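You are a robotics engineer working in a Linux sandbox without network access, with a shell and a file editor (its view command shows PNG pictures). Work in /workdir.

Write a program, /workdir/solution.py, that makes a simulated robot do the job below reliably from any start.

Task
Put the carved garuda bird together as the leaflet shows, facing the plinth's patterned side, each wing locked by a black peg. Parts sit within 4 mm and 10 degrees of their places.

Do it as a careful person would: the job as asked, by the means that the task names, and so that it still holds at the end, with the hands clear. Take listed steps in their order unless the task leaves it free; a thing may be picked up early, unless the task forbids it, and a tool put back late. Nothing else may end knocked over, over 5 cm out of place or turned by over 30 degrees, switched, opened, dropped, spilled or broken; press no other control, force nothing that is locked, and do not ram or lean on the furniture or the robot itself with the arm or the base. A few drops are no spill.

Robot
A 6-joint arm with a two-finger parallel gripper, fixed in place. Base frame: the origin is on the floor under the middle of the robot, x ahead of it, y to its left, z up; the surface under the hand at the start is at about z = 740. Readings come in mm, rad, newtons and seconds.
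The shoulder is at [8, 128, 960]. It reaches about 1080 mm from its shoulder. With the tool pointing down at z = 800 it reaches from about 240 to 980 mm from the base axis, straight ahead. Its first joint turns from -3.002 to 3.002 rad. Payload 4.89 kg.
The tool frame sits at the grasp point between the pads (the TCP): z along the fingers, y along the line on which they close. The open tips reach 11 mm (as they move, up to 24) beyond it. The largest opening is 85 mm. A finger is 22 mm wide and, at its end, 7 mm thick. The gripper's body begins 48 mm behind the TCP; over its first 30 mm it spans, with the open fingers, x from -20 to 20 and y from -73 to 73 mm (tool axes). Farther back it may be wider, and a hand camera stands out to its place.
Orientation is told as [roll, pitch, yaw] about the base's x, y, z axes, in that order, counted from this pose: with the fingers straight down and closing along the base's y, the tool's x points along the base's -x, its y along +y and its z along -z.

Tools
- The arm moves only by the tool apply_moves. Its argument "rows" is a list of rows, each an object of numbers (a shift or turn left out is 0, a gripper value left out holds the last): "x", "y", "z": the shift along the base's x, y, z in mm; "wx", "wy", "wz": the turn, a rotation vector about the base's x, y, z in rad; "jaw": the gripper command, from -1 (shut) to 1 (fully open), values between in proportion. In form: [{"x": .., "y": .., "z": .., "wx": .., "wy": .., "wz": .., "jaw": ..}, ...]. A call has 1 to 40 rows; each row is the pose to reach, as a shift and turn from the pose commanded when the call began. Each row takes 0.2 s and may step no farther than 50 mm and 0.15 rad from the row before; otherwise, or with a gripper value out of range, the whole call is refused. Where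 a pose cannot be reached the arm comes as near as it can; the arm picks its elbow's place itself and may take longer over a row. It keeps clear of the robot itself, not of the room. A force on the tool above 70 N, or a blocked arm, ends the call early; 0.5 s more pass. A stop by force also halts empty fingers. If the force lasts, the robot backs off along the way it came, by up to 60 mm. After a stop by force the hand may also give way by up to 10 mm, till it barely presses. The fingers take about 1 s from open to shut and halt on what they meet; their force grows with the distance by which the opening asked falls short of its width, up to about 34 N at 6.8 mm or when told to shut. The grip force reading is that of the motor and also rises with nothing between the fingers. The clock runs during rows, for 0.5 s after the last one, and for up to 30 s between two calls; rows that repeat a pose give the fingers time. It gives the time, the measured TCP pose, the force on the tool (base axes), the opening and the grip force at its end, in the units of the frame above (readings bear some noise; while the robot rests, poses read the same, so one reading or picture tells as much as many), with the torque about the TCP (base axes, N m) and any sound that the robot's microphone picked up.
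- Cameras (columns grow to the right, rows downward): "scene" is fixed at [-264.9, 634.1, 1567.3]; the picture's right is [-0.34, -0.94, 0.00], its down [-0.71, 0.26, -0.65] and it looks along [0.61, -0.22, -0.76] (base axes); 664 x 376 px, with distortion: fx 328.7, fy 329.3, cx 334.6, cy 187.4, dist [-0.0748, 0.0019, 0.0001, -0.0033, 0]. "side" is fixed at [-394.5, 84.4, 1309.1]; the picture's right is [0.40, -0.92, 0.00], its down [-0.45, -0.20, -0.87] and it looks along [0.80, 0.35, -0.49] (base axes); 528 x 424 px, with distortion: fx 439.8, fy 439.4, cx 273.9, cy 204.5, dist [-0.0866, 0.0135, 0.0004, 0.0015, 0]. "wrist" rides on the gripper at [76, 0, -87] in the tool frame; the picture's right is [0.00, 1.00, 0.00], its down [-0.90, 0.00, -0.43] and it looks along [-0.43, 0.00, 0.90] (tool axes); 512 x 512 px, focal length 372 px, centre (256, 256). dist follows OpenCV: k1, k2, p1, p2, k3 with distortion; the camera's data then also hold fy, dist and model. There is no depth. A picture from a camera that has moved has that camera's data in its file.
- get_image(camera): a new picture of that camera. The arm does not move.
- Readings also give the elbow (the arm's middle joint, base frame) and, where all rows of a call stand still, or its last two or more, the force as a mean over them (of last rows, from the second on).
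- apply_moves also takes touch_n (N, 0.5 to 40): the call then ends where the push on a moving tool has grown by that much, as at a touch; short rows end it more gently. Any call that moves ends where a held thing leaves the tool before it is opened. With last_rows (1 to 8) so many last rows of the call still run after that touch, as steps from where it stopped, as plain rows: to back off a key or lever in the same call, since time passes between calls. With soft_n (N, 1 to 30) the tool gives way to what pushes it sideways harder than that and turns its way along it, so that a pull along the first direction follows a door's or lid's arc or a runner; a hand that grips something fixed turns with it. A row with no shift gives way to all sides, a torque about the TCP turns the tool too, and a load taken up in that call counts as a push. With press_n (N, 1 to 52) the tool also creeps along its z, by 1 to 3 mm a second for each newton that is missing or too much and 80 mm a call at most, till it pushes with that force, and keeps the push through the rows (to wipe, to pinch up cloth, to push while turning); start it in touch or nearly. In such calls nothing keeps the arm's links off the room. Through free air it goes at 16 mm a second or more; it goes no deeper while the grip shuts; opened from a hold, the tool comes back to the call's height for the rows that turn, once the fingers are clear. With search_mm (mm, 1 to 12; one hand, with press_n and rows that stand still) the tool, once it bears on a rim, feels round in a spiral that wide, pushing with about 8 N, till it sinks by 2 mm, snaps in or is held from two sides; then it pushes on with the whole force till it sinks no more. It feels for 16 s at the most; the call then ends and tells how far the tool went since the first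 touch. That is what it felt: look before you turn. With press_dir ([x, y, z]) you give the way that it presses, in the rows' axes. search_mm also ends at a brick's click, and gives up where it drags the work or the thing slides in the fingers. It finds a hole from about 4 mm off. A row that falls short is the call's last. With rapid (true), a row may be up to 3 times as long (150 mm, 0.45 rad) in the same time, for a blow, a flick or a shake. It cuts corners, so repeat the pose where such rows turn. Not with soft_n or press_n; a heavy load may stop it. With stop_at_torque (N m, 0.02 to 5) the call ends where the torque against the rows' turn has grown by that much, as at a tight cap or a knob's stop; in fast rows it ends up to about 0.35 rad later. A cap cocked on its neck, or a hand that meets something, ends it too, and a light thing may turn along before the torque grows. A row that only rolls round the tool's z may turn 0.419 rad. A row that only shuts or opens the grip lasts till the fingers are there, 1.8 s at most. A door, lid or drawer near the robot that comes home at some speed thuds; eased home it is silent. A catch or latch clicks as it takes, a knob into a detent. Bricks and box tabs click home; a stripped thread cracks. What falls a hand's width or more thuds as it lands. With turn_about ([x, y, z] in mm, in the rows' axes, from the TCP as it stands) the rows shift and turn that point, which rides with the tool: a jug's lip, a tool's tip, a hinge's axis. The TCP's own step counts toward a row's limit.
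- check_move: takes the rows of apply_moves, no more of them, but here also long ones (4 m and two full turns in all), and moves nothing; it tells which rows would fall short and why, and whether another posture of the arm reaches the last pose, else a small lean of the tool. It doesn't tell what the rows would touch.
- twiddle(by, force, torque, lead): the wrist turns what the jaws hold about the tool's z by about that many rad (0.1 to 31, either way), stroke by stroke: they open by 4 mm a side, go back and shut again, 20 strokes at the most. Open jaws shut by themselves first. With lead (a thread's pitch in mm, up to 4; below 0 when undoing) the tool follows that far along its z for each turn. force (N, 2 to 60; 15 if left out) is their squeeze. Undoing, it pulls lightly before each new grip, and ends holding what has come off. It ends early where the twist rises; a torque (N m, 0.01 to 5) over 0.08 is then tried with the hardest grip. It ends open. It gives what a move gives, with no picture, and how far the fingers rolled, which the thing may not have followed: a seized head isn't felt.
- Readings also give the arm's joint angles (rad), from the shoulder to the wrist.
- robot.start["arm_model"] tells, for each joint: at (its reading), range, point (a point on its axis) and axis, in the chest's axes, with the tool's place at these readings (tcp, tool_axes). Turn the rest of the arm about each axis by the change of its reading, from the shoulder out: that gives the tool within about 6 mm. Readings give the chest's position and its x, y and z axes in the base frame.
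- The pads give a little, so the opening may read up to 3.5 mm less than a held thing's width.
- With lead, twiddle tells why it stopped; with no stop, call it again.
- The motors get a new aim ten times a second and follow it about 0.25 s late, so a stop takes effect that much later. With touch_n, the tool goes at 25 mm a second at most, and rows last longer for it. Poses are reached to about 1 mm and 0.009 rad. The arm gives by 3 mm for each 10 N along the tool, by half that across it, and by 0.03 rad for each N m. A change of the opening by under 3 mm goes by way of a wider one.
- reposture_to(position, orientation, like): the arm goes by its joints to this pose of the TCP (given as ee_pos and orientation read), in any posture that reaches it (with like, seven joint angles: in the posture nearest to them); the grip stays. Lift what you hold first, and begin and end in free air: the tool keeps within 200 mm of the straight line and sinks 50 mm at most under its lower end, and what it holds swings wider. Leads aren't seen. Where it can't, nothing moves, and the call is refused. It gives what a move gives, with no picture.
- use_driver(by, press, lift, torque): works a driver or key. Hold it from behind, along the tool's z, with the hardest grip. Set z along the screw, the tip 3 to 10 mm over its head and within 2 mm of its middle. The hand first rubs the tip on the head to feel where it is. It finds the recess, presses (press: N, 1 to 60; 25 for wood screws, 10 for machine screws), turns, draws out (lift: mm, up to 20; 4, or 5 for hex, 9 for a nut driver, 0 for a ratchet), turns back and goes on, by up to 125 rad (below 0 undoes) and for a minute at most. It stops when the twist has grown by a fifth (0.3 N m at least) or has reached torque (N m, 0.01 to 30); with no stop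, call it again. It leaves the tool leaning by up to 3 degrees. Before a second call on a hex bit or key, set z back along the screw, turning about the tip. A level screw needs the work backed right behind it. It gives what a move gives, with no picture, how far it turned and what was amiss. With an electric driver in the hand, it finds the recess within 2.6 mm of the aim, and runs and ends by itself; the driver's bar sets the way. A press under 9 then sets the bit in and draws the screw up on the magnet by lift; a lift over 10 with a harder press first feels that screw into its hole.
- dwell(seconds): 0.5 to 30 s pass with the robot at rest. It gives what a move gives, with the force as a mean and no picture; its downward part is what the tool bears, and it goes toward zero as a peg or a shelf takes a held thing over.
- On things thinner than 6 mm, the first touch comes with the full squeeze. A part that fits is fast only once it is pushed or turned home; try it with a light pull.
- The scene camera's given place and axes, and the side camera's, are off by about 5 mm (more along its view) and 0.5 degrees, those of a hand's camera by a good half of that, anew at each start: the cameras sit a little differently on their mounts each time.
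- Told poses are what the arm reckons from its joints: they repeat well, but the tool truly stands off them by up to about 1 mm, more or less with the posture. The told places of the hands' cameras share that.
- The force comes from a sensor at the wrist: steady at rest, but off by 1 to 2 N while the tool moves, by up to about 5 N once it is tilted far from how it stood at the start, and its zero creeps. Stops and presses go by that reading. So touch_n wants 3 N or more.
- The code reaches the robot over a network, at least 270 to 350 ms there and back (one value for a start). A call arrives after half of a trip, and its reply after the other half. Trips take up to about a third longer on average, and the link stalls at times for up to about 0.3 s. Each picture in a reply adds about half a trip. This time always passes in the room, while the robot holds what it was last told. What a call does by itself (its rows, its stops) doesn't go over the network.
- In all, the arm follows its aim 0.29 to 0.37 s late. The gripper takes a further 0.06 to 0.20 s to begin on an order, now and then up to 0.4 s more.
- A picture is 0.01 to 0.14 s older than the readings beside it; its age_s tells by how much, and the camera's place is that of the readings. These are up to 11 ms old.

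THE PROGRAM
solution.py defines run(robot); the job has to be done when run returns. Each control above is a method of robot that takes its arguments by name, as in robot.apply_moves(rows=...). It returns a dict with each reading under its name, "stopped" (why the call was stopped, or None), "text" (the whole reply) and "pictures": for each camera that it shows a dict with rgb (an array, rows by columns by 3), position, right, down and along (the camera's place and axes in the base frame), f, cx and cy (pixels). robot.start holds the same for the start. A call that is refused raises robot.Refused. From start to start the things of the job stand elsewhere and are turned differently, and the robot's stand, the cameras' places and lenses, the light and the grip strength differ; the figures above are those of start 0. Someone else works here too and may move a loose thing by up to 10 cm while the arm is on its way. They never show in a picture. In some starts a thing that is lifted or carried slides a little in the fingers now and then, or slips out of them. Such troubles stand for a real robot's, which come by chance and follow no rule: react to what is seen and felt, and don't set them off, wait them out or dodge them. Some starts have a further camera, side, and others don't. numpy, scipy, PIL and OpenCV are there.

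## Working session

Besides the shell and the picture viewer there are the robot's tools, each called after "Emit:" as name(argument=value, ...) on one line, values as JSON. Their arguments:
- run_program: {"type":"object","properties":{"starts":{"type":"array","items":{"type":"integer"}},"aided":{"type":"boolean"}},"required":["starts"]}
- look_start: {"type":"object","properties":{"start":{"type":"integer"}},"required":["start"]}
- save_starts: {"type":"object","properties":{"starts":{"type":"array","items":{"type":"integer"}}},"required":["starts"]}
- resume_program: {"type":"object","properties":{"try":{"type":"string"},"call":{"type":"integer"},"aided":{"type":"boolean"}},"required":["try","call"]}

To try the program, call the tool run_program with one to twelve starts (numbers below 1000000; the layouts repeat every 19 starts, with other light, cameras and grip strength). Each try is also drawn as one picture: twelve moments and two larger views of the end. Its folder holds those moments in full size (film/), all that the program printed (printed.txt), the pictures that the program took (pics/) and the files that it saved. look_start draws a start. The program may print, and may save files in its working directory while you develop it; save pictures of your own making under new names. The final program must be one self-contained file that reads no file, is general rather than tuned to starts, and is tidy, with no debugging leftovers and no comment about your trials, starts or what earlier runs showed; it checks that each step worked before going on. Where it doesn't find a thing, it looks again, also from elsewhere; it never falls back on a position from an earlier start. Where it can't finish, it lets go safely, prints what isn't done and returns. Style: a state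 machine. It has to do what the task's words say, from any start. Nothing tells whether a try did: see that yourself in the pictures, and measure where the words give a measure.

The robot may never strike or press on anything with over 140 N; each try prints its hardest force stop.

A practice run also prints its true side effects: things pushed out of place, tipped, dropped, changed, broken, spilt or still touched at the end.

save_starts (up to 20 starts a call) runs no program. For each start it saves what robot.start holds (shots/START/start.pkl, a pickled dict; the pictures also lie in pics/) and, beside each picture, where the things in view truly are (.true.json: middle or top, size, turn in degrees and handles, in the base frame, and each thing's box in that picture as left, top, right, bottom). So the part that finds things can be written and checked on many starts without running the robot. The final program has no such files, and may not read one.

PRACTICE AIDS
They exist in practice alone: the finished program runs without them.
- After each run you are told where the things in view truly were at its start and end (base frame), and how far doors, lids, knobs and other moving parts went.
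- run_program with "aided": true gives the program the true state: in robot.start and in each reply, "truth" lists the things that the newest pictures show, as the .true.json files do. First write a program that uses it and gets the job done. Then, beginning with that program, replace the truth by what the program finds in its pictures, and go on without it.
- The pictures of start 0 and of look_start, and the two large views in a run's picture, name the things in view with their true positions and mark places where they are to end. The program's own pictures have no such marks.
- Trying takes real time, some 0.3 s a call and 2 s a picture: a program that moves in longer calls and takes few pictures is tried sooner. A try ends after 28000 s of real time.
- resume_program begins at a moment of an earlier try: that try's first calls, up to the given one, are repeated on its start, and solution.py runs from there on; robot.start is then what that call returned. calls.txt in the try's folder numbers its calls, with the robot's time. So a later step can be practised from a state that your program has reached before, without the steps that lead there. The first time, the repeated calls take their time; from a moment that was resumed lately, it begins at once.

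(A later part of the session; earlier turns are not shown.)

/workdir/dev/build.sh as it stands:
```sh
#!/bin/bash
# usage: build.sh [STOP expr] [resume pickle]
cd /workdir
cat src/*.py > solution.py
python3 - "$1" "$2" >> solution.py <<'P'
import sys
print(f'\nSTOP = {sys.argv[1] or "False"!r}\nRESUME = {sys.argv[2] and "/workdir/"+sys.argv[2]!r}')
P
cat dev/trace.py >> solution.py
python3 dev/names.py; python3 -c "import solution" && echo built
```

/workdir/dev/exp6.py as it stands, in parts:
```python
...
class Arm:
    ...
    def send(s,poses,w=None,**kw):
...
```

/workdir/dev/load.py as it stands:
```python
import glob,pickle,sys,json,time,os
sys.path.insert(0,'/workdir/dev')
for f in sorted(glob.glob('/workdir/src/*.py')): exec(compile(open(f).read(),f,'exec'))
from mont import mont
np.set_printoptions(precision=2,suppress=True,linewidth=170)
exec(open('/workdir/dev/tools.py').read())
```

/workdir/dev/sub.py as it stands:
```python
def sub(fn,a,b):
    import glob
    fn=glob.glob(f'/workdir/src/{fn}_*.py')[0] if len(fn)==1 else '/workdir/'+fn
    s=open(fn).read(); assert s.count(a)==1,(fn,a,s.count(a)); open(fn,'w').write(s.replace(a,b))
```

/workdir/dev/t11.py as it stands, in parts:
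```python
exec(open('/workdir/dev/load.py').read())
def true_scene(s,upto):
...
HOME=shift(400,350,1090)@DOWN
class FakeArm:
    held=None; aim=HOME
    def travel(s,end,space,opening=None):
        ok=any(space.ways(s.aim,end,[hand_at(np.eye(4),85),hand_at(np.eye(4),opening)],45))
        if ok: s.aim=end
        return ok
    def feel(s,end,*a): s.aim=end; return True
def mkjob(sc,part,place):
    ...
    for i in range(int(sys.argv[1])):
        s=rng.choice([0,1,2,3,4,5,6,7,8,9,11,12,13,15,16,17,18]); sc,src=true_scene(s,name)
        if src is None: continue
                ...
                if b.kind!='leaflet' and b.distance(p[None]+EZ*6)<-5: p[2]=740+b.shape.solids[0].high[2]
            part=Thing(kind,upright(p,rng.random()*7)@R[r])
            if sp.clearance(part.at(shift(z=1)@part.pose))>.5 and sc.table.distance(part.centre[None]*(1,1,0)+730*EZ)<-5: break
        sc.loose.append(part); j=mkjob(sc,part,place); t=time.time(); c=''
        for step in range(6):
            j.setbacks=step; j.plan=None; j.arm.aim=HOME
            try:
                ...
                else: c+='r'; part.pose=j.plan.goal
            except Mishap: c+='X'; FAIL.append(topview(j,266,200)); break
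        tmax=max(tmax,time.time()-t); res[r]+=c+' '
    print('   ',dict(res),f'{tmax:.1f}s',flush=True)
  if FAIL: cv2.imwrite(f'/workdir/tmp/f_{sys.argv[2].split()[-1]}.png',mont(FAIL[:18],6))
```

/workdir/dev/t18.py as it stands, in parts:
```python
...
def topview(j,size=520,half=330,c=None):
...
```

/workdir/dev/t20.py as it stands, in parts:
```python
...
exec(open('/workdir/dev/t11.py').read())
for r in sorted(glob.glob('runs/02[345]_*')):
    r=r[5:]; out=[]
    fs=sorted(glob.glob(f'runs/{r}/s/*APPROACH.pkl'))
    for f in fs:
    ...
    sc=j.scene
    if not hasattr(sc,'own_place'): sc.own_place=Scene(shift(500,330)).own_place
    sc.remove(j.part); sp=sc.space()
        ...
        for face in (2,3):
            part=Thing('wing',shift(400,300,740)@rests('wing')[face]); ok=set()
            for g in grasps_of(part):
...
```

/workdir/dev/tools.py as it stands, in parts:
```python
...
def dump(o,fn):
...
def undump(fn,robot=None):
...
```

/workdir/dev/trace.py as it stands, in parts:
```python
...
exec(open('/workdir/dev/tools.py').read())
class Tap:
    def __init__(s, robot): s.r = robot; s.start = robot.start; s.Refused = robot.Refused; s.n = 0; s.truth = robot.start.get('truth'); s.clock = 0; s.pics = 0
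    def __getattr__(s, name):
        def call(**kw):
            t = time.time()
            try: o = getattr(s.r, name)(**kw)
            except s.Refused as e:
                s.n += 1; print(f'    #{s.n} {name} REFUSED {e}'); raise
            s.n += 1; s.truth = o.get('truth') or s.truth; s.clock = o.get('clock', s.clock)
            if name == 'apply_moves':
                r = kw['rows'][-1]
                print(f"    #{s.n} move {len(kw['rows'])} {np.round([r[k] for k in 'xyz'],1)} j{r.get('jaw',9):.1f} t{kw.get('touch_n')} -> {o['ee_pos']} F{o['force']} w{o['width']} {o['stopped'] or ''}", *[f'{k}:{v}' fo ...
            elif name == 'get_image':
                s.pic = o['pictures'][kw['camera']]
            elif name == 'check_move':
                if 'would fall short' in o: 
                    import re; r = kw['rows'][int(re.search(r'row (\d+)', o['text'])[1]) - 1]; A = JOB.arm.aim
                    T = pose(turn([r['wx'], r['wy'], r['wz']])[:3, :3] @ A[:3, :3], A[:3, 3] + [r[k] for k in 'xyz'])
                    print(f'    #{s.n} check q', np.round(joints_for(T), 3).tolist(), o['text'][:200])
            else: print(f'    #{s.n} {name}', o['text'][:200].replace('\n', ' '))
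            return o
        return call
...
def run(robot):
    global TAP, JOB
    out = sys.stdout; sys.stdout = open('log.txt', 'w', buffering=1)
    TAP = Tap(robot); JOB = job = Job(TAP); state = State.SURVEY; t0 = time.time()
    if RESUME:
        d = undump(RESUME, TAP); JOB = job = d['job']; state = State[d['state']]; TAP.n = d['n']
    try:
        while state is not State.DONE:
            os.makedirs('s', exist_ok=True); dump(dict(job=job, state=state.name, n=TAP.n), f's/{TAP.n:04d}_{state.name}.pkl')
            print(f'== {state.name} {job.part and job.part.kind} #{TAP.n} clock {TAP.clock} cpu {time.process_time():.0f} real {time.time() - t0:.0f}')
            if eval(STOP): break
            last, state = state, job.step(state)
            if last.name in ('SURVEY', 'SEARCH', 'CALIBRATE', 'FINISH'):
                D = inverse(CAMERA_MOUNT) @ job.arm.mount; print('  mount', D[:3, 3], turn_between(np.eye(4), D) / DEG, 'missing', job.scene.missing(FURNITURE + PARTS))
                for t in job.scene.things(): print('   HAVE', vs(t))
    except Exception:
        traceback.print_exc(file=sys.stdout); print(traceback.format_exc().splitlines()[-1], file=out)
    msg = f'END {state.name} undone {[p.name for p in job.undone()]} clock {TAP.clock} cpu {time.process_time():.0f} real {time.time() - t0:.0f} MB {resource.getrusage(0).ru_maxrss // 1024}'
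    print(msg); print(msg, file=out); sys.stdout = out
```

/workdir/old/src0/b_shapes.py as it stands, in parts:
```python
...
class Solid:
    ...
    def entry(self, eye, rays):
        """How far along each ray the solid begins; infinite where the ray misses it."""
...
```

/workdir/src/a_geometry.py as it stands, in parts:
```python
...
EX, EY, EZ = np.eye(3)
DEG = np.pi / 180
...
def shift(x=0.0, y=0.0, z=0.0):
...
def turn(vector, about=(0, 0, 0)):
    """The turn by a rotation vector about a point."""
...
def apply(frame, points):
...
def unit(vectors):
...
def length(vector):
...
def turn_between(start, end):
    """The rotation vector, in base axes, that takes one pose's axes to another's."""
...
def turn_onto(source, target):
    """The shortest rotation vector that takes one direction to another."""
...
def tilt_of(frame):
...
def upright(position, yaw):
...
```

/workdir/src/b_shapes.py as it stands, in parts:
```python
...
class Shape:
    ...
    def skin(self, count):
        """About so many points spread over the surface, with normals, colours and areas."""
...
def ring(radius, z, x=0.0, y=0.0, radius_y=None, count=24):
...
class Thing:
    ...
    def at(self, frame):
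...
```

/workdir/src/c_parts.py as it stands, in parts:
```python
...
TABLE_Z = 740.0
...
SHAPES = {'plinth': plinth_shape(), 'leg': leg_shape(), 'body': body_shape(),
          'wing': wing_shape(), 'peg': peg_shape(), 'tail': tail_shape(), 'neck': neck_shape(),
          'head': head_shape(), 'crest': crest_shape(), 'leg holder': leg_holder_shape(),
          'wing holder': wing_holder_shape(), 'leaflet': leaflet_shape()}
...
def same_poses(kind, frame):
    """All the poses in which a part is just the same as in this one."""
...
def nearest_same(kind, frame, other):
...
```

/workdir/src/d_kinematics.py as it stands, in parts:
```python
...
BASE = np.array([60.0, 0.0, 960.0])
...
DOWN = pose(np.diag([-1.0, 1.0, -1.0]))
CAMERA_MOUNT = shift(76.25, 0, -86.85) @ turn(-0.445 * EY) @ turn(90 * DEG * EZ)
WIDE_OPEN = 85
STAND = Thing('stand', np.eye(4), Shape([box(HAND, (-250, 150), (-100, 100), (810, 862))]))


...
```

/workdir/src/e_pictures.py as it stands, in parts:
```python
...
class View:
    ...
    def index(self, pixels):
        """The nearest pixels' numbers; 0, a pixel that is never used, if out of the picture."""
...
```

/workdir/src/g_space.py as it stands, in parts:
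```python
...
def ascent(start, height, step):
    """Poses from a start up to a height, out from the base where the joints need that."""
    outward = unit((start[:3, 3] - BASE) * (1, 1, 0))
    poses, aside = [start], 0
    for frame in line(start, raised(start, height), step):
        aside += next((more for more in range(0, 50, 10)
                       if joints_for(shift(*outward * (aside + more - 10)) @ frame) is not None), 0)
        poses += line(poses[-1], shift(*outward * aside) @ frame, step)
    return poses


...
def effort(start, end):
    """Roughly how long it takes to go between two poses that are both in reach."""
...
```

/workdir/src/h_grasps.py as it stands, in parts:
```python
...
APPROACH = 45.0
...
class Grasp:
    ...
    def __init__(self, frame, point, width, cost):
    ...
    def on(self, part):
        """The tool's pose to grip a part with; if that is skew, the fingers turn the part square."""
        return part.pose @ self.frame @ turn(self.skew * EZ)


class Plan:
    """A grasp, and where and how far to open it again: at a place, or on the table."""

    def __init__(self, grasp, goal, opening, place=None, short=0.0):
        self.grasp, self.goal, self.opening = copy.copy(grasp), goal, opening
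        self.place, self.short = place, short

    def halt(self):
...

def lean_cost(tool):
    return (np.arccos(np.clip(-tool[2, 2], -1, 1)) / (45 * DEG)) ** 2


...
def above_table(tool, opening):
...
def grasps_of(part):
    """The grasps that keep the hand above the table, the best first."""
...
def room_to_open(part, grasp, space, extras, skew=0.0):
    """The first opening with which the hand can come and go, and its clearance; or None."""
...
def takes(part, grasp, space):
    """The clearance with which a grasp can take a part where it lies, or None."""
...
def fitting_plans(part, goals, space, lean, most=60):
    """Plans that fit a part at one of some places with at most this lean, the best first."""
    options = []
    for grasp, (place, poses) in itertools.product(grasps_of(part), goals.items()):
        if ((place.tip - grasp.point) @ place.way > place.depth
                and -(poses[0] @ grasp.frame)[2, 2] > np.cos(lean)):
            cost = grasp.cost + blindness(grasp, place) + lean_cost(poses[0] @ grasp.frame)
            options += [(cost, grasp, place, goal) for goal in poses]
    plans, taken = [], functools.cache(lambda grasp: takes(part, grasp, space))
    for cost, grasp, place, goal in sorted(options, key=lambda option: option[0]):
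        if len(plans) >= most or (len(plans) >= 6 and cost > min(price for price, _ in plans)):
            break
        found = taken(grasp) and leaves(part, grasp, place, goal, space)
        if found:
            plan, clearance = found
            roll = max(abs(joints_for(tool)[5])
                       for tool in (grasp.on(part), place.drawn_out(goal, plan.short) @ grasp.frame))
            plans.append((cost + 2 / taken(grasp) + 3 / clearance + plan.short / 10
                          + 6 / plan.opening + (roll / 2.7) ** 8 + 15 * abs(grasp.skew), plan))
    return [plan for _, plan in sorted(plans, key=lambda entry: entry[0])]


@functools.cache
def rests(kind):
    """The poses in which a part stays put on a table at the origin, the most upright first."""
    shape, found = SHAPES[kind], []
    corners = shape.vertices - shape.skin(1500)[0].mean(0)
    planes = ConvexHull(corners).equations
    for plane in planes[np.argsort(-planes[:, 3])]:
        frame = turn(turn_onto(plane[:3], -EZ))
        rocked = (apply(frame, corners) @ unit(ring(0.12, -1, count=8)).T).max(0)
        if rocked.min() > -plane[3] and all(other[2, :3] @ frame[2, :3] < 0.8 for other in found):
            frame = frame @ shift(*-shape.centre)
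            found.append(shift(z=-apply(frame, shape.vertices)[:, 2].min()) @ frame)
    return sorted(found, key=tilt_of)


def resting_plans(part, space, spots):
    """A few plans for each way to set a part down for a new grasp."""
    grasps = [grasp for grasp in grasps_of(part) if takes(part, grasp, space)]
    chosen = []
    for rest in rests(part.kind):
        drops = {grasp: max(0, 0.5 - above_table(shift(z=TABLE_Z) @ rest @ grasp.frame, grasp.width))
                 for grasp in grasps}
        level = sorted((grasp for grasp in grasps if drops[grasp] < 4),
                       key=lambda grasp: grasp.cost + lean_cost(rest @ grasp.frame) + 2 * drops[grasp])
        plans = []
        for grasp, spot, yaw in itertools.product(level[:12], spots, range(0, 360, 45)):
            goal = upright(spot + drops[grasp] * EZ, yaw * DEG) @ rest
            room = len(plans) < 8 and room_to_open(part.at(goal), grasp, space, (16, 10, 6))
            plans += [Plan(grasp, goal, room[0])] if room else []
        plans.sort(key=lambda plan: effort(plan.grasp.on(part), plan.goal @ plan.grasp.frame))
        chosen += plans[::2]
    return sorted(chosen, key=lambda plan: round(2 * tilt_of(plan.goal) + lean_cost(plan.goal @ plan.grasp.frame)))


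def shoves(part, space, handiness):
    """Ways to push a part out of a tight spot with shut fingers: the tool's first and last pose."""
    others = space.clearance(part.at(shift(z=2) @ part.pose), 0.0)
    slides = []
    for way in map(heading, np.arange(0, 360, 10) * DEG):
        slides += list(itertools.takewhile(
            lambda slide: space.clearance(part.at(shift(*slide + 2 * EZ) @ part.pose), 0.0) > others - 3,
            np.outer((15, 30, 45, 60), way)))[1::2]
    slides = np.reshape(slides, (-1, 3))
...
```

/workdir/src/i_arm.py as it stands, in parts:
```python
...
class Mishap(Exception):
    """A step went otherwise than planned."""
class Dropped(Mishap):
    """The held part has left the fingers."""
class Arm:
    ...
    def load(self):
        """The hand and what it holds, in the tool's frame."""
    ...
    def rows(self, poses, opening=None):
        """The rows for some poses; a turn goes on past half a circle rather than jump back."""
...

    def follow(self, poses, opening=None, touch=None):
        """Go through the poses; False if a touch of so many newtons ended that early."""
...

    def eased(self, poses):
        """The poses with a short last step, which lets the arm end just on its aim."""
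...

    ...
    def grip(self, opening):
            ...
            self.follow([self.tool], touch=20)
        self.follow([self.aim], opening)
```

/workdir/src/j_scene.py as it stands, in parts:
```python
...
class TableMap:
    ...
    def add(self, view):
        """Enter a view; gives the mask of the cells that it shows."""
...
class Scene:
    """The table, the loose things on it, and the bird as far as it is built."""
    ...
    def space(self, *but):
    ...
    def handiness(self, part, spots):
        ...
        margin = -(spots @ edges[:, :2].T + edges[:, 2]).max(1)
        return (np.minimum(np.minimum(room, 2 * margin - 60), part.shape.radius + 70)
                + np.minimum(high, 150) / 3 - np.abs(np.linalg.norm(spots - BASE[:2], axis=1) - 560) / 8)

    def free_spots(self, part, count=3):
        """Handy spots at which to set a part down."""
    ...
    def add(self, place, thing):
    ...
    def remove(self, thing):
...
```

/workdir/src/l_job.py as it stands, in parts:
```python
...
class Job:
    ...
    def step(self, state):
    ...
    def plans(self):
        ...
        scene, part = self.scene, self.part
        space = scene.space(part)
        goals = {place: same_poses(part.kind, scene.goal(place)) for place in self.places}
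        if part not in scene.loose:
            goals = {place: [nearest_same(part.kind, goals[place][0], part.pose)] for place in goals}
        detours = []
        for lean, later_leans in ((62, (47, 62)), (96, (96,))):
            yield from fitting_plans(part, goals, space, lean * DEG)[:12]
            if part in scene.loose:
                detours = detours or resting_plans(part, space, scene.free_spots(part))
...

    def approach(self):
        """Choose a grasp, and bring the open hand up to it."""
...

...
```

View /workdir/tmp/r.png

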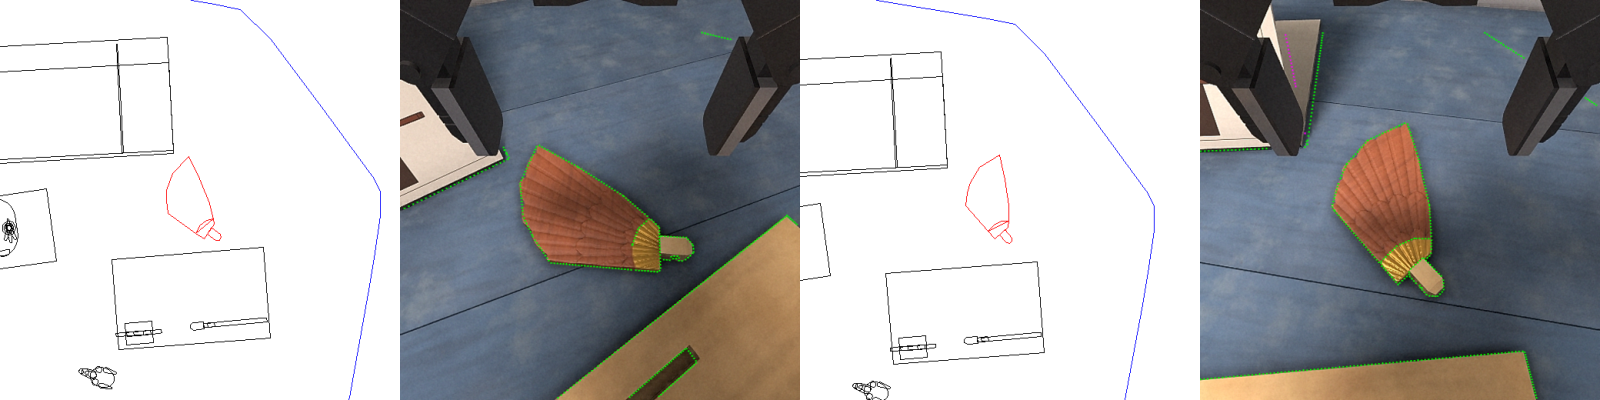

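```bash
cd /workdir && cp -r src tmp/src_025 && python3 - <<'E'
exec(open('dev/sub.py').read())
s=open('src/h_grasps.py').read()
a=s.index('@functools.cache\ndef rests(kind)'); b=s.index('def shoves(')
s=s[:a]+'''@functools.cache
def balanced_corners(kind):
    """A part's corners, counted from its centre of mass."""
    return SHAPES[kind].vertices - SHAPES[kind].skin(1500)[0].mean(0)


def on_table(kind, frame):
    return shift(z=TABLE_Z - apply(frame, SHAPES[kind].vertices)[:, 2].min()) @ frame


@functools.cache
def rests(kind):
    """The poses in which a part stays put on the table over the origin, the most upright first."""
    corners, found = balanced_corners(kind), []
    planes = ConvexHull(corners).equations
    for plane in planes[np.argsort(-planes[:, 3])]:
        frame = turn(turn_onto(plane[:3], -EZ))
        rocked = (apply(frame, corners) @ unit(ring(0.12, -1, count=8)).T).max(0)
        if rocked.min() > -plane[3] and all(other[2, :3] @ frame[2, :3] < 0.8 for other in found):
            found.append(on_table(kind, frame @ shift(*-SHAPES[kind].centre)))
    return sorted(found, key=tilt_of)


def letting_go(kind, rest, grasp):
    """The plan to leave a part in a rest, or tipped so that it falls back into it; or None."""
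    axis = unit(np.cross(EZ, (rest @ grasp.frame)[:3, 2]))
    frames = [on_table(kind, turn(angle * DEG * axis, TABLE_Z * EZ) @ rest) for angle in range(0, 76, 15)]
    heights = [-(balanced_corners(kind) @ frame[2, :3]).min() for frame in frames]
    for steps, frame in enumerate(frames[:-1]):
        if steps and not heights[steps - 1] < heights[steps] < heights[steps + 1]:
            break
        tool = frame @ grasp.frame
        drop = max(0, *[0.5 - above_table(tool, grasp.width + extra) for extra in (0, 10)])
        if drop < 4 and tool[2, 2] < 0:
            cost = grasp.cost + lean_cost(tool) + 2 * drop + 1.5 * steps
            return Plan(grasp, shift(z=drop) @ frame, grasp.width, cost=cost)
    return None


def resting_plans(part, space, spots):
    """The best plan to set a part down at each station: a way to rest, a spot and a turn."""
    grasps, plans = [grasp for grasp in grasps_of(part) if takes(part, grasp, space)], {}
    for way, rest in enumerate(rests(part.kind)):
        ends = []
        for end in cheapest(filter(None, (letting_go(part.kind, rest, grasp) for grasp in grasps))):
            if len(ends) < 10 and not any(end.grasp.is_like(other.grasp) for other in ends):
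                ends.append(end)
        for spot, yaw, end in itertools.product(map(tuple, spots), np.arange(0, 360, 45) * DEG, ends):
            goal, grasp = upright((*spot[:2], 0), yaw) @ end.goal, end.grasp
            room = (way, spot, yaw) not in plans and room_to_open(part.at(goal), grasp, space, (16, 10, 6))
            if room:
                cost = end.cost + effort(grasp.on(part), goal @ grasp.frame) / 4
                plans[way, spot, yaw] = Plan(grasp, goal, room[0], cost=cost)
    return dict(sorted(plans.items(), key=lambda entry: entry[1].cost))


def routes(part, goals, space, spots):
    """The first plans of the ways to a part's place, direct or by way of the table, the safest first."""
    def lying(station):
        way, spot, yaw = station
        return part.at(upright((*spot[:2], 0), yaw) @ rests(part.kind)[way])

    @functools.cache
    def moves(station):
        return resting_plans(lying(station), space, [station[1]]) if station else resting_plans(part, space, spots)

    @functools.cache
    def onward(station, lean, stops):
        """The first few plans that lead on from a station with so many stops, with their whole cost."""
        most = 1 if station else 12
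        if not stops:
            plans = fitting_plans(lying(station) if station else part, goals, space, lean * DEG, most ** 2)
            return [(plan.cost, plan) for plan in plans[:most]]
        found = ((plan.cost + cost, plan) for later, plan in moves(station).items()
                 for cost, _ in onward(later, lean, stops - 1))
        return sorted(itertools.islice(found, most), key=lambda entry: entry[0])

    for lean, stops in itertools.product((62, 96), (0, 1, 2)):
        yield from (plan for _, plan in onward(None, lean, stops))
    yield from sorted(moves(None).values(), key=lambda plan: tilt_of(plan.goal) + np.random.random())


'''+s[b:]
open('src/h_grasps.py','w').write(s)
sub('h','''        return part.pose @ self.frame @ turn(self.skew * EZ)
''','''        return part.pose @ self.frame @ turn(self.skew * EZ)

    def is_like(self, other):
        return length(self.point - other.point) < 5 and length((self.frame - other.frame)[:3, :3]) < 0.2
''')
sub('h','''    def __init__(self, grasp, goal, opening, place=None, short=0.0):
        self.grasp, self.goal, self.opening = copy.copy(grasp), goal, opening
        self.place, self.short = place, short
''','''    def __init__(self, grasp, goal, opening, place=None, short=0.0, cost=0.0):
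        self.grasp, self.goal, self.opening = copy.copy(grasp), goal, opening
        self.place, self.short, self.cost = place, short, cost
''')
sub('h','''def lean_cost(tool):''','''def cheapest(plans):
    return sorted(plans, key=lambda plan: plan.cost)


def lean_cost(tool):''')
sub('h','''cost > min(price for price, _ in plans)):''','''cost > cheapest(plans)[0].cost):''')
sub('h','''            plans.append((cost + 2 / taken(grasp) + 3 / clearance + plan.short / 10
                          + 6 / plan.opening + (roll / 2.7) ** 8 + 15 * abs(grasp.skew), plan))
    return [plan for _, plan in sorted(plans, key=lambda entry: entry[0])]''','''            plan.cost = (cost + 2 / taken(grasp) + 3 / clearance + plan.short / 10
                         + 6 / plan.opening + (roll / 2.7) ** 8 + 15 * abs(grasp.skew))
            plans.append(plan)
    return cheapest(plans)''')
s=open('src/l_job.py').read()
a=s.index('        space = scene.space(part)\n        goals'); b=s.index('    def approach(self)')
s=s[:a]+'''        goals = {place: same_poses(part.kind, scene.goal(place)) for place in self.places}
        if part in scene.loose:
            return routes(part, goals, scene.space(part), scene.free_spots(part))
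        goals = {place: [nearest_same(part.kind, goals[place][0], part.pose)] for place in goals}
        return routes(part, goals, scene.space(part), [])

'''+s[b:]
open('src/l_job.py','w').write(s)
sub('j','''        return (np.minimum(np.minimum(room, 2 * margin - 60), part.shape.radius + 70)
                + np.minimum(high, 150) / 3 - np.abs(np.linalg.norm(spots - BASE[:2], axis=1) - 560) / 8)''','''        stretch = np.abs(np.linalg.norm(spots - BASE[:2], axis=1) - EASY_REACH)
        return (np.minimum(np.minimum(room, 2 * margin - 60), part.shape.radius + 70)
                + np.minimum(high, 150) / 3 - stretch / 8 - np.maximum(stretch - 220, 0))''')
sub('d','''WIDE_OPEN = 85
''','''WIDE_OPEN = 85
EASY_REACH = 560.0
''')
sub('g','''    """Poses from a start up to a height, out from the base where the joints need that."""
    outward = unit((start[:3, 3] - BASE) * (1, 1, 0))
''','''    """Poses from a start up to a height, and toward easy reach where the joints need that."""
    radius = (start[:3, 3] - BASE) * (1, 1, 0)
    easier = unit(radius) * np.sign(EASY_REACH - length(radius))
''')
s=open('src/g_space.py').read().replace('*outward *','*easier *'); open('src/g_space.py','w').write(s)
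E
(timeout 550 python3 dev/t11.py 15 "left wing" tail & timeout 550 python3 dev/t11.py 15 body head; wait)
```

```text
(no output)
```

```bash
cd /workdir && sed -i 's/        tmax=max(tmax,time.time()-t); res\[r\]+=c+. ./        tmax=max(tmax,time.time()-t); res[r]+=c+f"({time.time()-t:.0f}) "; print(name,s,r,c,round(time.time()-t),flush=True) if os.environ.get("V") else 0/' dev/t11.py; (V=1 timeout 150 python3 -u dev/t11.py 5 "left wing" & V=1 timeout 150 python3 -u dev/t11.py 5 body; wait); uptime
```

```text
left wing [[-0.0, 0.0, 1.0], [-0.8, 0.0, 0.7], [-0.0, -1.0, 0.0], [-0.0, 1.0, 0.0], [0.6, 0.0, -0.8]]
body [[0.0, 0.0, 1.0], [1.0, 0.0, 0.0], [-1.0, 0.0, 0.0], [0.0, -0.0, -1.0]]
body 8 0 X 80
 20:43:01 up  7:30,  0 users,  load average: 1.86, 1.41, 1.28
```

```bash
cd /workdir && sed -i 's/upright(p,rng.random()\*7)@R\[r\]/upright(p-740*EZ,rng.random()*7)@R[r]/' dev/t11.py; sed -i 's/shift(400,300,740)/shift(400,300)/' dev/t20.py; grep -n "rests(" src/*.py; (V=1 timeout 280 python3 -u dev/t11.py 10 "left wing" & V=1 timeout 280 python3 -u dev/t11.py 12 body; wait); uptime
```

```text
src/h_grasps.py:189:def rests(kind):
src/h_grasps.py:220:    for way, rest in enumerate(rests(part.kind)):
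src/h_grasps.py:238:        return part.at(upright((*spot[:2], 0), yaw) @ rests(part.kind)[way])
left wing [[-0.0, 0.0, 1.0], [-0.8, 0.0, 0.7], [-0.0, -1.0, 0.0], [-0.0, 1.0, 0.0], [0.6, 0.0, -0.8]]
body [[0.0, 0.0, 1.0], [1.0, 0.0, 0.0], [-1.0, 0.0, 0.0], [0.0, -0.0, -1.0]]
body 8 0 D 1
left wing 8 0 D 1
left wing 8 1 D 0
left wing 16 2 rD 4
body 8 1 rD 13
body 16 2 rD 14
body 9 3 rD 11
body 4 0 D 0
body 13 1 rDb 16
left wing 9 3 ssssss 56
left wing 5 4 rD 6
left wing 11 0 D 1
body 16 2 rrrrrr 54
body 16 3 rrD 20
body 8 0 D 0
body 12 1 rD 17
left wing 2 1 rrD 86
body 7 2 rD 14
body 16 3 rD 9
    {0: 'D(1) D(0) D(0) ', 1: 'rD(13) rDb(16) rD(17) ', 2: 'rD(14) rrrrrr(54) rD(14) ', 3: 'rD(11) rrD(20) rD(9) '} 54.1s
left wing 12 2 sssrD 25
left wing 9 3 ssrD 6
left wing 6 4 rrD 66
    {0: 'D(1) D(1) ', 1: 'D(0) rrD(86) ', 2: 'rD(4) sssrD(25) ', 3: 'ssssss(56) ssrD(6) ', 4: 'rD(6) rrD(66) '} 85.7s
 20:49:29 up  7:36,  0 users,  load average: 1.25, 1.30, 1.24
```

```bash
cd /workdir && python3 - <<'E'
exec(open('dev/sub.py').read())
sub('dev/t11.py',"j.setbacks=step; j.plan=None; j.arm.aim=HOME","j.setbacks=step; j.plan=None; j.arm.aim=HOME; TV=(TV if step else [])+[topview(j,266,260)]; dump(dict(sc=sc,part=part),f'/workdir/tmp/c_{kind}_{i}_{step}.pkl')")
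sub('dev/t11.py',"FAIL.append(topview(j,266,200)); break","break\n        if len(c)>3 or 'X' in c: FAIL+=(TV+[TV[0]*0]*6)[:6]")
sub('dev/t11.py',"print(name,s,r,c","print(name,i,s,r,c")
sub('dev/t11.py',"FAIL[:18]","FAIL[:30]")
E
(V=1 timeout 280 python3 -u dev/t11.py 4 "left wing" & V=1 timeout 280 python3 -u dev/t11.py 7 body; wait) | grep -v '{'; python3 -c "
import cv2,numpy as np
cv2.imwrite('tmp/r.png',np.vstack([cv2.imread('tmp/f_wing.png'),cv2.imread('tmp/f_body.png')]))"
```

```text
left wing [[-0.0, 0.0, 1.0], [-0.8, 0.0, 0.7], [-0.0, -1.0, 0.0], [-0.0, 1.0, 0.0], [0.6, 0.0, -0.8]]
body [[0.0, 0.0, 1.0], [1.0, 0.0, 0.0], [-1.0, 0.0, 0.0], [0.0, -0.0, -1.0]]
body 0 8 0 D 0
left wing 0 8 0 D 1
left wing 1 8 1 D 0
left wing 2 16 2 rD 3
body 1 8 1 rD 10
body 2 16 2 rD 11
body 3 9 3 rD 10
body 4 4 0 D 0
body 5 13 1 rDb 16
left wing 3 9 3 ssssss 50
body 6 16 2 rrrrrr 54
```

View /workdir/tmp/r.png

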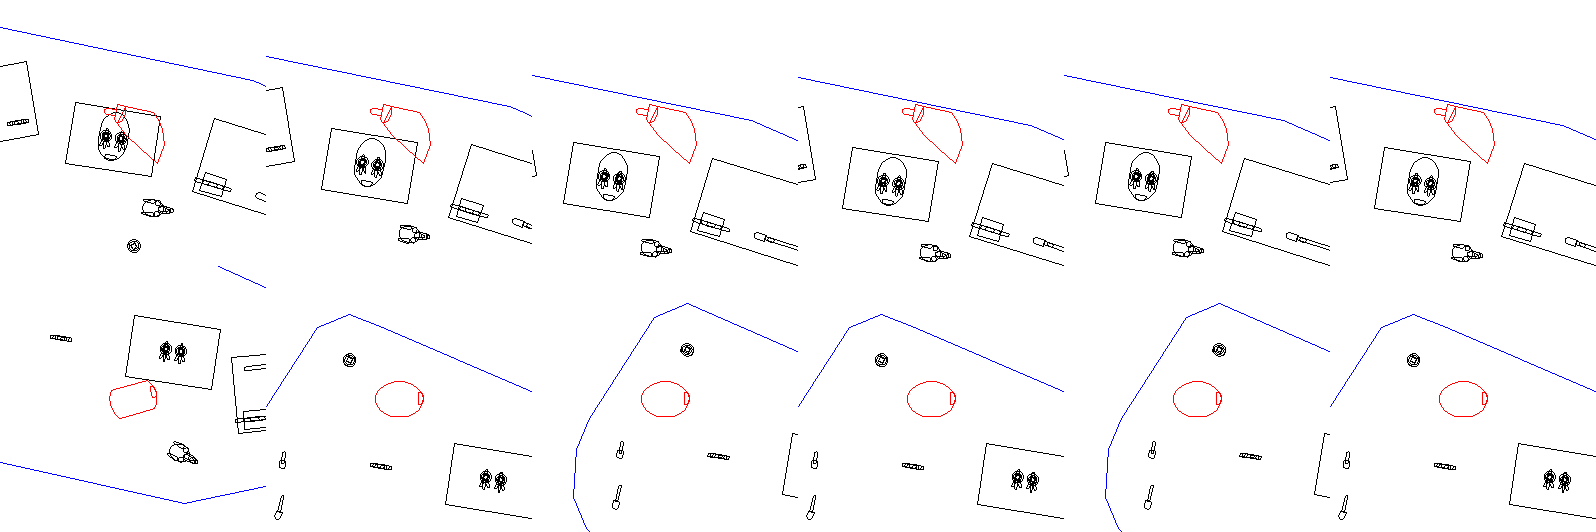

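```bash
cd /workdir && mkdir -p scenes && python3 - <<'E'
exec(open('/workdir/dev/load.py').read())
for r in sorted(glob.glob('runs/02[345]_*')):
    s=int(r.split('start')[1]); seen=set()
    for f in sorted(glob.glob(f'{r}/s/*APPROACH.pkl')):
        j=undump(f)['job']; sc=j.scene; k=len(sc.bird)
        if k in seen or j.part not in sc.loose: continue
        seen.add(k)
        if not hasattr(sc,'own_place'): sc.own_place=Scene(shift(500,330)).own_place
        dump(dict(sc=sc,part=j.part,places=j.places),f'scenes/{j.part.kind}_{k}_{s}.pkl')
exec(open('dev/sub.py').read())
sub('dev/t11.py',"s=rng.choice([0,1,2,3,4,5,6,7,8,9,11,12,13,15,16,17,18]); sc,src=true_scene(s,name)","s=rng.choice(sorted(glob.glob(f'scenes/{kind}_*'))); d=undump(s); sc,src=d['sc'],d['part']; sc.remove(src)")
sub('dev/t11.py',"j=mkjob(sc,part,place);","j=mkjob(sc,part,place); j.places=d['places'];")
sub('dev/t11.py',"j.arm.aim=HOME;","j.arm.aim=home(part);")
sub('dev/t11.py',"class FakeArm:","""def home(part):
    v=(part.centre-BASE)*(1,1,0); return upright(BASE+unit(v)*np.clip(length(v)-80,420,600)+110*EZ,np.arctan2(v[1],v[0]))@DOWN
class FakeArm:""")
E
ls scenes | wc -l; (V=1 timeout 500 python3 -u dev/t11.py 25 "left wing" >tmp/a.txt & V=1 timeout 500 python3 -u dev/t11.py 24 body > tmp/b.txt; wait); cat tmp/a.txt tmp/b.txt | sed 's/scenes.//; s/.pkl//' | cut -c1-300
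```

```text
205
left wing [[-0.0, 0.0, 1.0], [-0.8, 0.0, 0.7], [-0.0, -1.0, 0.0], [-0.0, 1.0, 0.0], [0.6, 0.0, -0.8]]
left wing 0 wing_4_8 0 D 2
left wing 1 wing_4_9 1 D 0
left wing 2 wing_5_25 2 rD 4
left wing 3 wing_5_10 3 rrD 12
left wing 4 wing_5_33 4 rD 8
left wing 5 wing_4_18 0 rD 93
left wing 6 wing_4_16 1 D 1
left wing 7 wing_5_16 2 ssrD 117
left wing 8 wing_4_13 3 srD 6
left wing 9 wing_5_8 4 rD 8
left wing 10 wing_5_22 0 D 1
left wing 11 wing_4_2 1 D 1
left wing 12 wing_5_16 2 ssrD 116
left wing 13 wing_5_19 3 rD 2
left wing 14 wing_4_20 4 rrD 12
left wing 15 wing_4_13 0 D 1
left wing 16 wing_4_16 1 D 0
left wing 17 wing_4_9 2 rD 5
left wing 18 wing_5_15 3 rD 5
left wing 19 wing_4_8 4 rD 8
left wing 20 wing_5_19 0 D 1
left wing 21 wing_5_8 1 D 1
left wing 22 wing_4_9 2 rD 3
left wing 23 wing_5_19 3 srD 7
left wing 24 wing_5_10 4 rrD 55
    {0: 'D(2) rD(93) D(1) D(1) D(1) ', 1: 'D(0) D(1) D(1) D(0) D(1) ', 2: 'rD(4) ssrD(117) ssrD(116) rD(5) rD(3) ', 3: 'rrD(12) srD(6) rD(2) rD(5) srD(7) ', 4: 'rD(8) rD(8) rrD(12) rD(8) rrD(55) '} 117.5s
body [[0.0, 0.0, 1.0], [1.0, 0.0, 0.0], [-1.0, 0.0, 0.0], [0.0, -0.0, -1.0]]
body 0 body_3_19 0 D 1
body 1 body_3_2 1 rD 14
body 2 body_3_11 2 rD 15
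body 3 body_3_15 3 rD 12
body 4 body_3_7 0 D 1
body 5 body_3_19 1 rD 12
body 6 body_3_9 2 rD 15
body 7 body_3_9 3 rD 12
body 8 body_3_33 0 D 1
body 9 body_3_12 1 rD 15
body 10 body_3_25 2 rD 15
body 11 body_3_20 3 rD 11
body 12 body_3_25 0 D 0
body 13 body_3_15 1 rD 14
body 14 body_3_2 2 rD 15
body 15 body_3_16 3 rD 11
body 16 body_3_25 0 D 1
body 17 body_3_22 1 rD 16
body 18 body_3_16 2 rD 13
body 19 body_3_19 3 rD 12
body 20 body_3_8 0 D 0
body 21 body_3_20 1 rD 18
body 22 body_3_19 2 rD 17
body 23 body_3_18 3 rD 11
    {0: 'D(1) D(1) D(1) D(0) D(1) D(0) ', 1: 'rD(14) rD(12) rD(15) rD(14) rD(16) rD(18) ', 2: 'rD(15) rD(15) rD(15) rD(15) rD(13) rD(17) ', 3: 'rD(12) rD(12) rD(11) rD(11) rD(12) rD(11) '} 17.6s
```

```bash
cd /workdir && du -sh runs/025_start18/* | tr '\n' ' '; rm -rf runs/*/pics; python3 - <<'E'
exec(open('dev/sub.py').read())
s=open('src/i_arm.py').read()
a=s.index('    def follow(self'); b=s.index('    def eased(')
s=s[:a]+'''    def send(self, poses, opening=None, touch=None):
        """Have the robot go through up to 40 poses; gives why it stopped early, if it did."""
        limits = {} if touch is None else {'touch_n': touch}
        try:
            self.reading = self.robot.apply_moves(rows=self.rows(poses, opening), **limits)
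        except self.robot.Refused as refusal:
            raise Mishap(f'a move was refused: {refusal}') from refusal
        stopped = self.reading['stopped']
        self.aim = self.tool if stopped or 'out of reach' in self.reading['text'] else poses[-1]
        if self.held and ('left the tool' in (stopped or '') or self.opening < 2):
            raise Dropped(f'the {self.held.kind} slipped out of the fingers')
        return stopped

    def follow(self, poses, opening=None, touch=None):
        """Go through the poses; False if a touch of so many newtons ended that early."""
        for first in range(0, len(poses), 40):
            batch = poses[first:first + 40]
            stopped = self.send(batch, opening, touch)
            if (stopped or length((self.tool - batch[-1])[:3, 3]) > 3
                    or length(turn_between(self.tool, batch[-1])) > 0.03):
                if touch:
                    return False
                raise Mishap(stopped or 'the arm fell short of its aim')
        return True

'''+s[b:]
open('src/i_arm.py','w').write(s)
sub('i',"        self.follow([self.aim], opening)\n","        self.send([self.aim], opening)\n")
sub('dev/trace.py',"""            try: o = getattr(s.r, name)(**kw)
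""","""            pl = JOB.plan and JOB.plan.place
            forced = name == 'apply_moves' and NOW == 'CARRY' and pl and len(kw['rows']) > 8 and len(JOB.scene.bird) not in SEEN
            if forced:
                SEEN.add(len(JOB.scene.bird)); forced = RNG.random() < DROPS.get(pl.kind, 0)
            if forced:
                k = RNG.integers(1, len(kw['rows']) - 1); R = kw['rows']; jaw = min(1., 2 * (JOB.arm.opening + 10) / 85 - 1)
                kw = dict(rows=(R[:k] + [dict(r, jaw=jaw) for r in (R[k:k + 2] + [R[k + 1]] * 3)])[-40:] if k < 36 else R[:35] + [dict(R[34], jaw=jaw)] * 5)
                o = s.r.apply_moves(**kw); s.n += 1; o['stopped'] = 'the held thing left the tool'
                print(f'    #{s.n} FORCED DROP {pl.name} at', o['ee_pos']); return o
            try: o = getattr(s.r, name)(**kw)
""")
sub('dev/trace.py',"class Tap:","RNG = np.random.default_rng(); SEEN = set(); NOW = None\nclass Tap:")
sub('dev/trace.py',"global TAP, JOB","global TAP, JOB, NOW")
sub('dev/trace.py',"            last, state = state, job.step(state)","            NOW = state.name; last, state = state, job.step(state)")
sub('dev/build.sh',"""and "/workdir/"+sys.argv[2]!r}')""","""and "/workdir/"+sys.argv[2]!r}')
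import os
print(f'DROPS = dict({os.environ.get("DROPS","")})')""")
E
cat dev/sm; DROPS="leg=.1,body=.6,wing=.5,peg=.1,tail=.6,neck=.3,head=.7,crest=.7" dev/build.sh "job.setbacks>11"; df -h . | tail -1
```

```text
8.0K	runs/025_start18/calls.txt 3.1M	runs/025_start18/film 1.4M	runs/025_start18/film.png 56K	runs/025_start18/log.txt 40M	runs/025_start18/pics 4.0K	runs/025_start18/printed.txt 229M	runs/025_start18/s 116K	runs/025_start18/solution.py 295M	runs/025_start18/v #!/bin/bash
# summary of all starts of a run
for d in /workdir/runs/$1*; do echo "## $(basename $d): $(tail -1 $d/log.txt)"; grep -m1 missing $d/log.txt | sed 's/.*missing/  missing/' | grep -v '\[\]'
awk '{ if (match($0,/#[0-9]+/)) n=substr($0,RSTART,RLENGTH) } /^== /{ if (st=="INSERT" && c>3) print "  " n0, k, "sights", c; if (st=="PRESS" && c>0) print "  " n0, k, "press", c; st=$2;k=$3;n0=$4;c=0; if(st=="SEARCH"||st=="SET_DOWN") print "  " n0, st, k} /^  sight/{c++} /^[A-Z_]+:|Error/{print "  " n, $0}' $d/log.txt | cut -c1-110 | tr '\n' ';' | sed 's/  */ /g'; echo; done
unused {'shove'}
built
/dev/vda        252G   23G   59G  28% /
```

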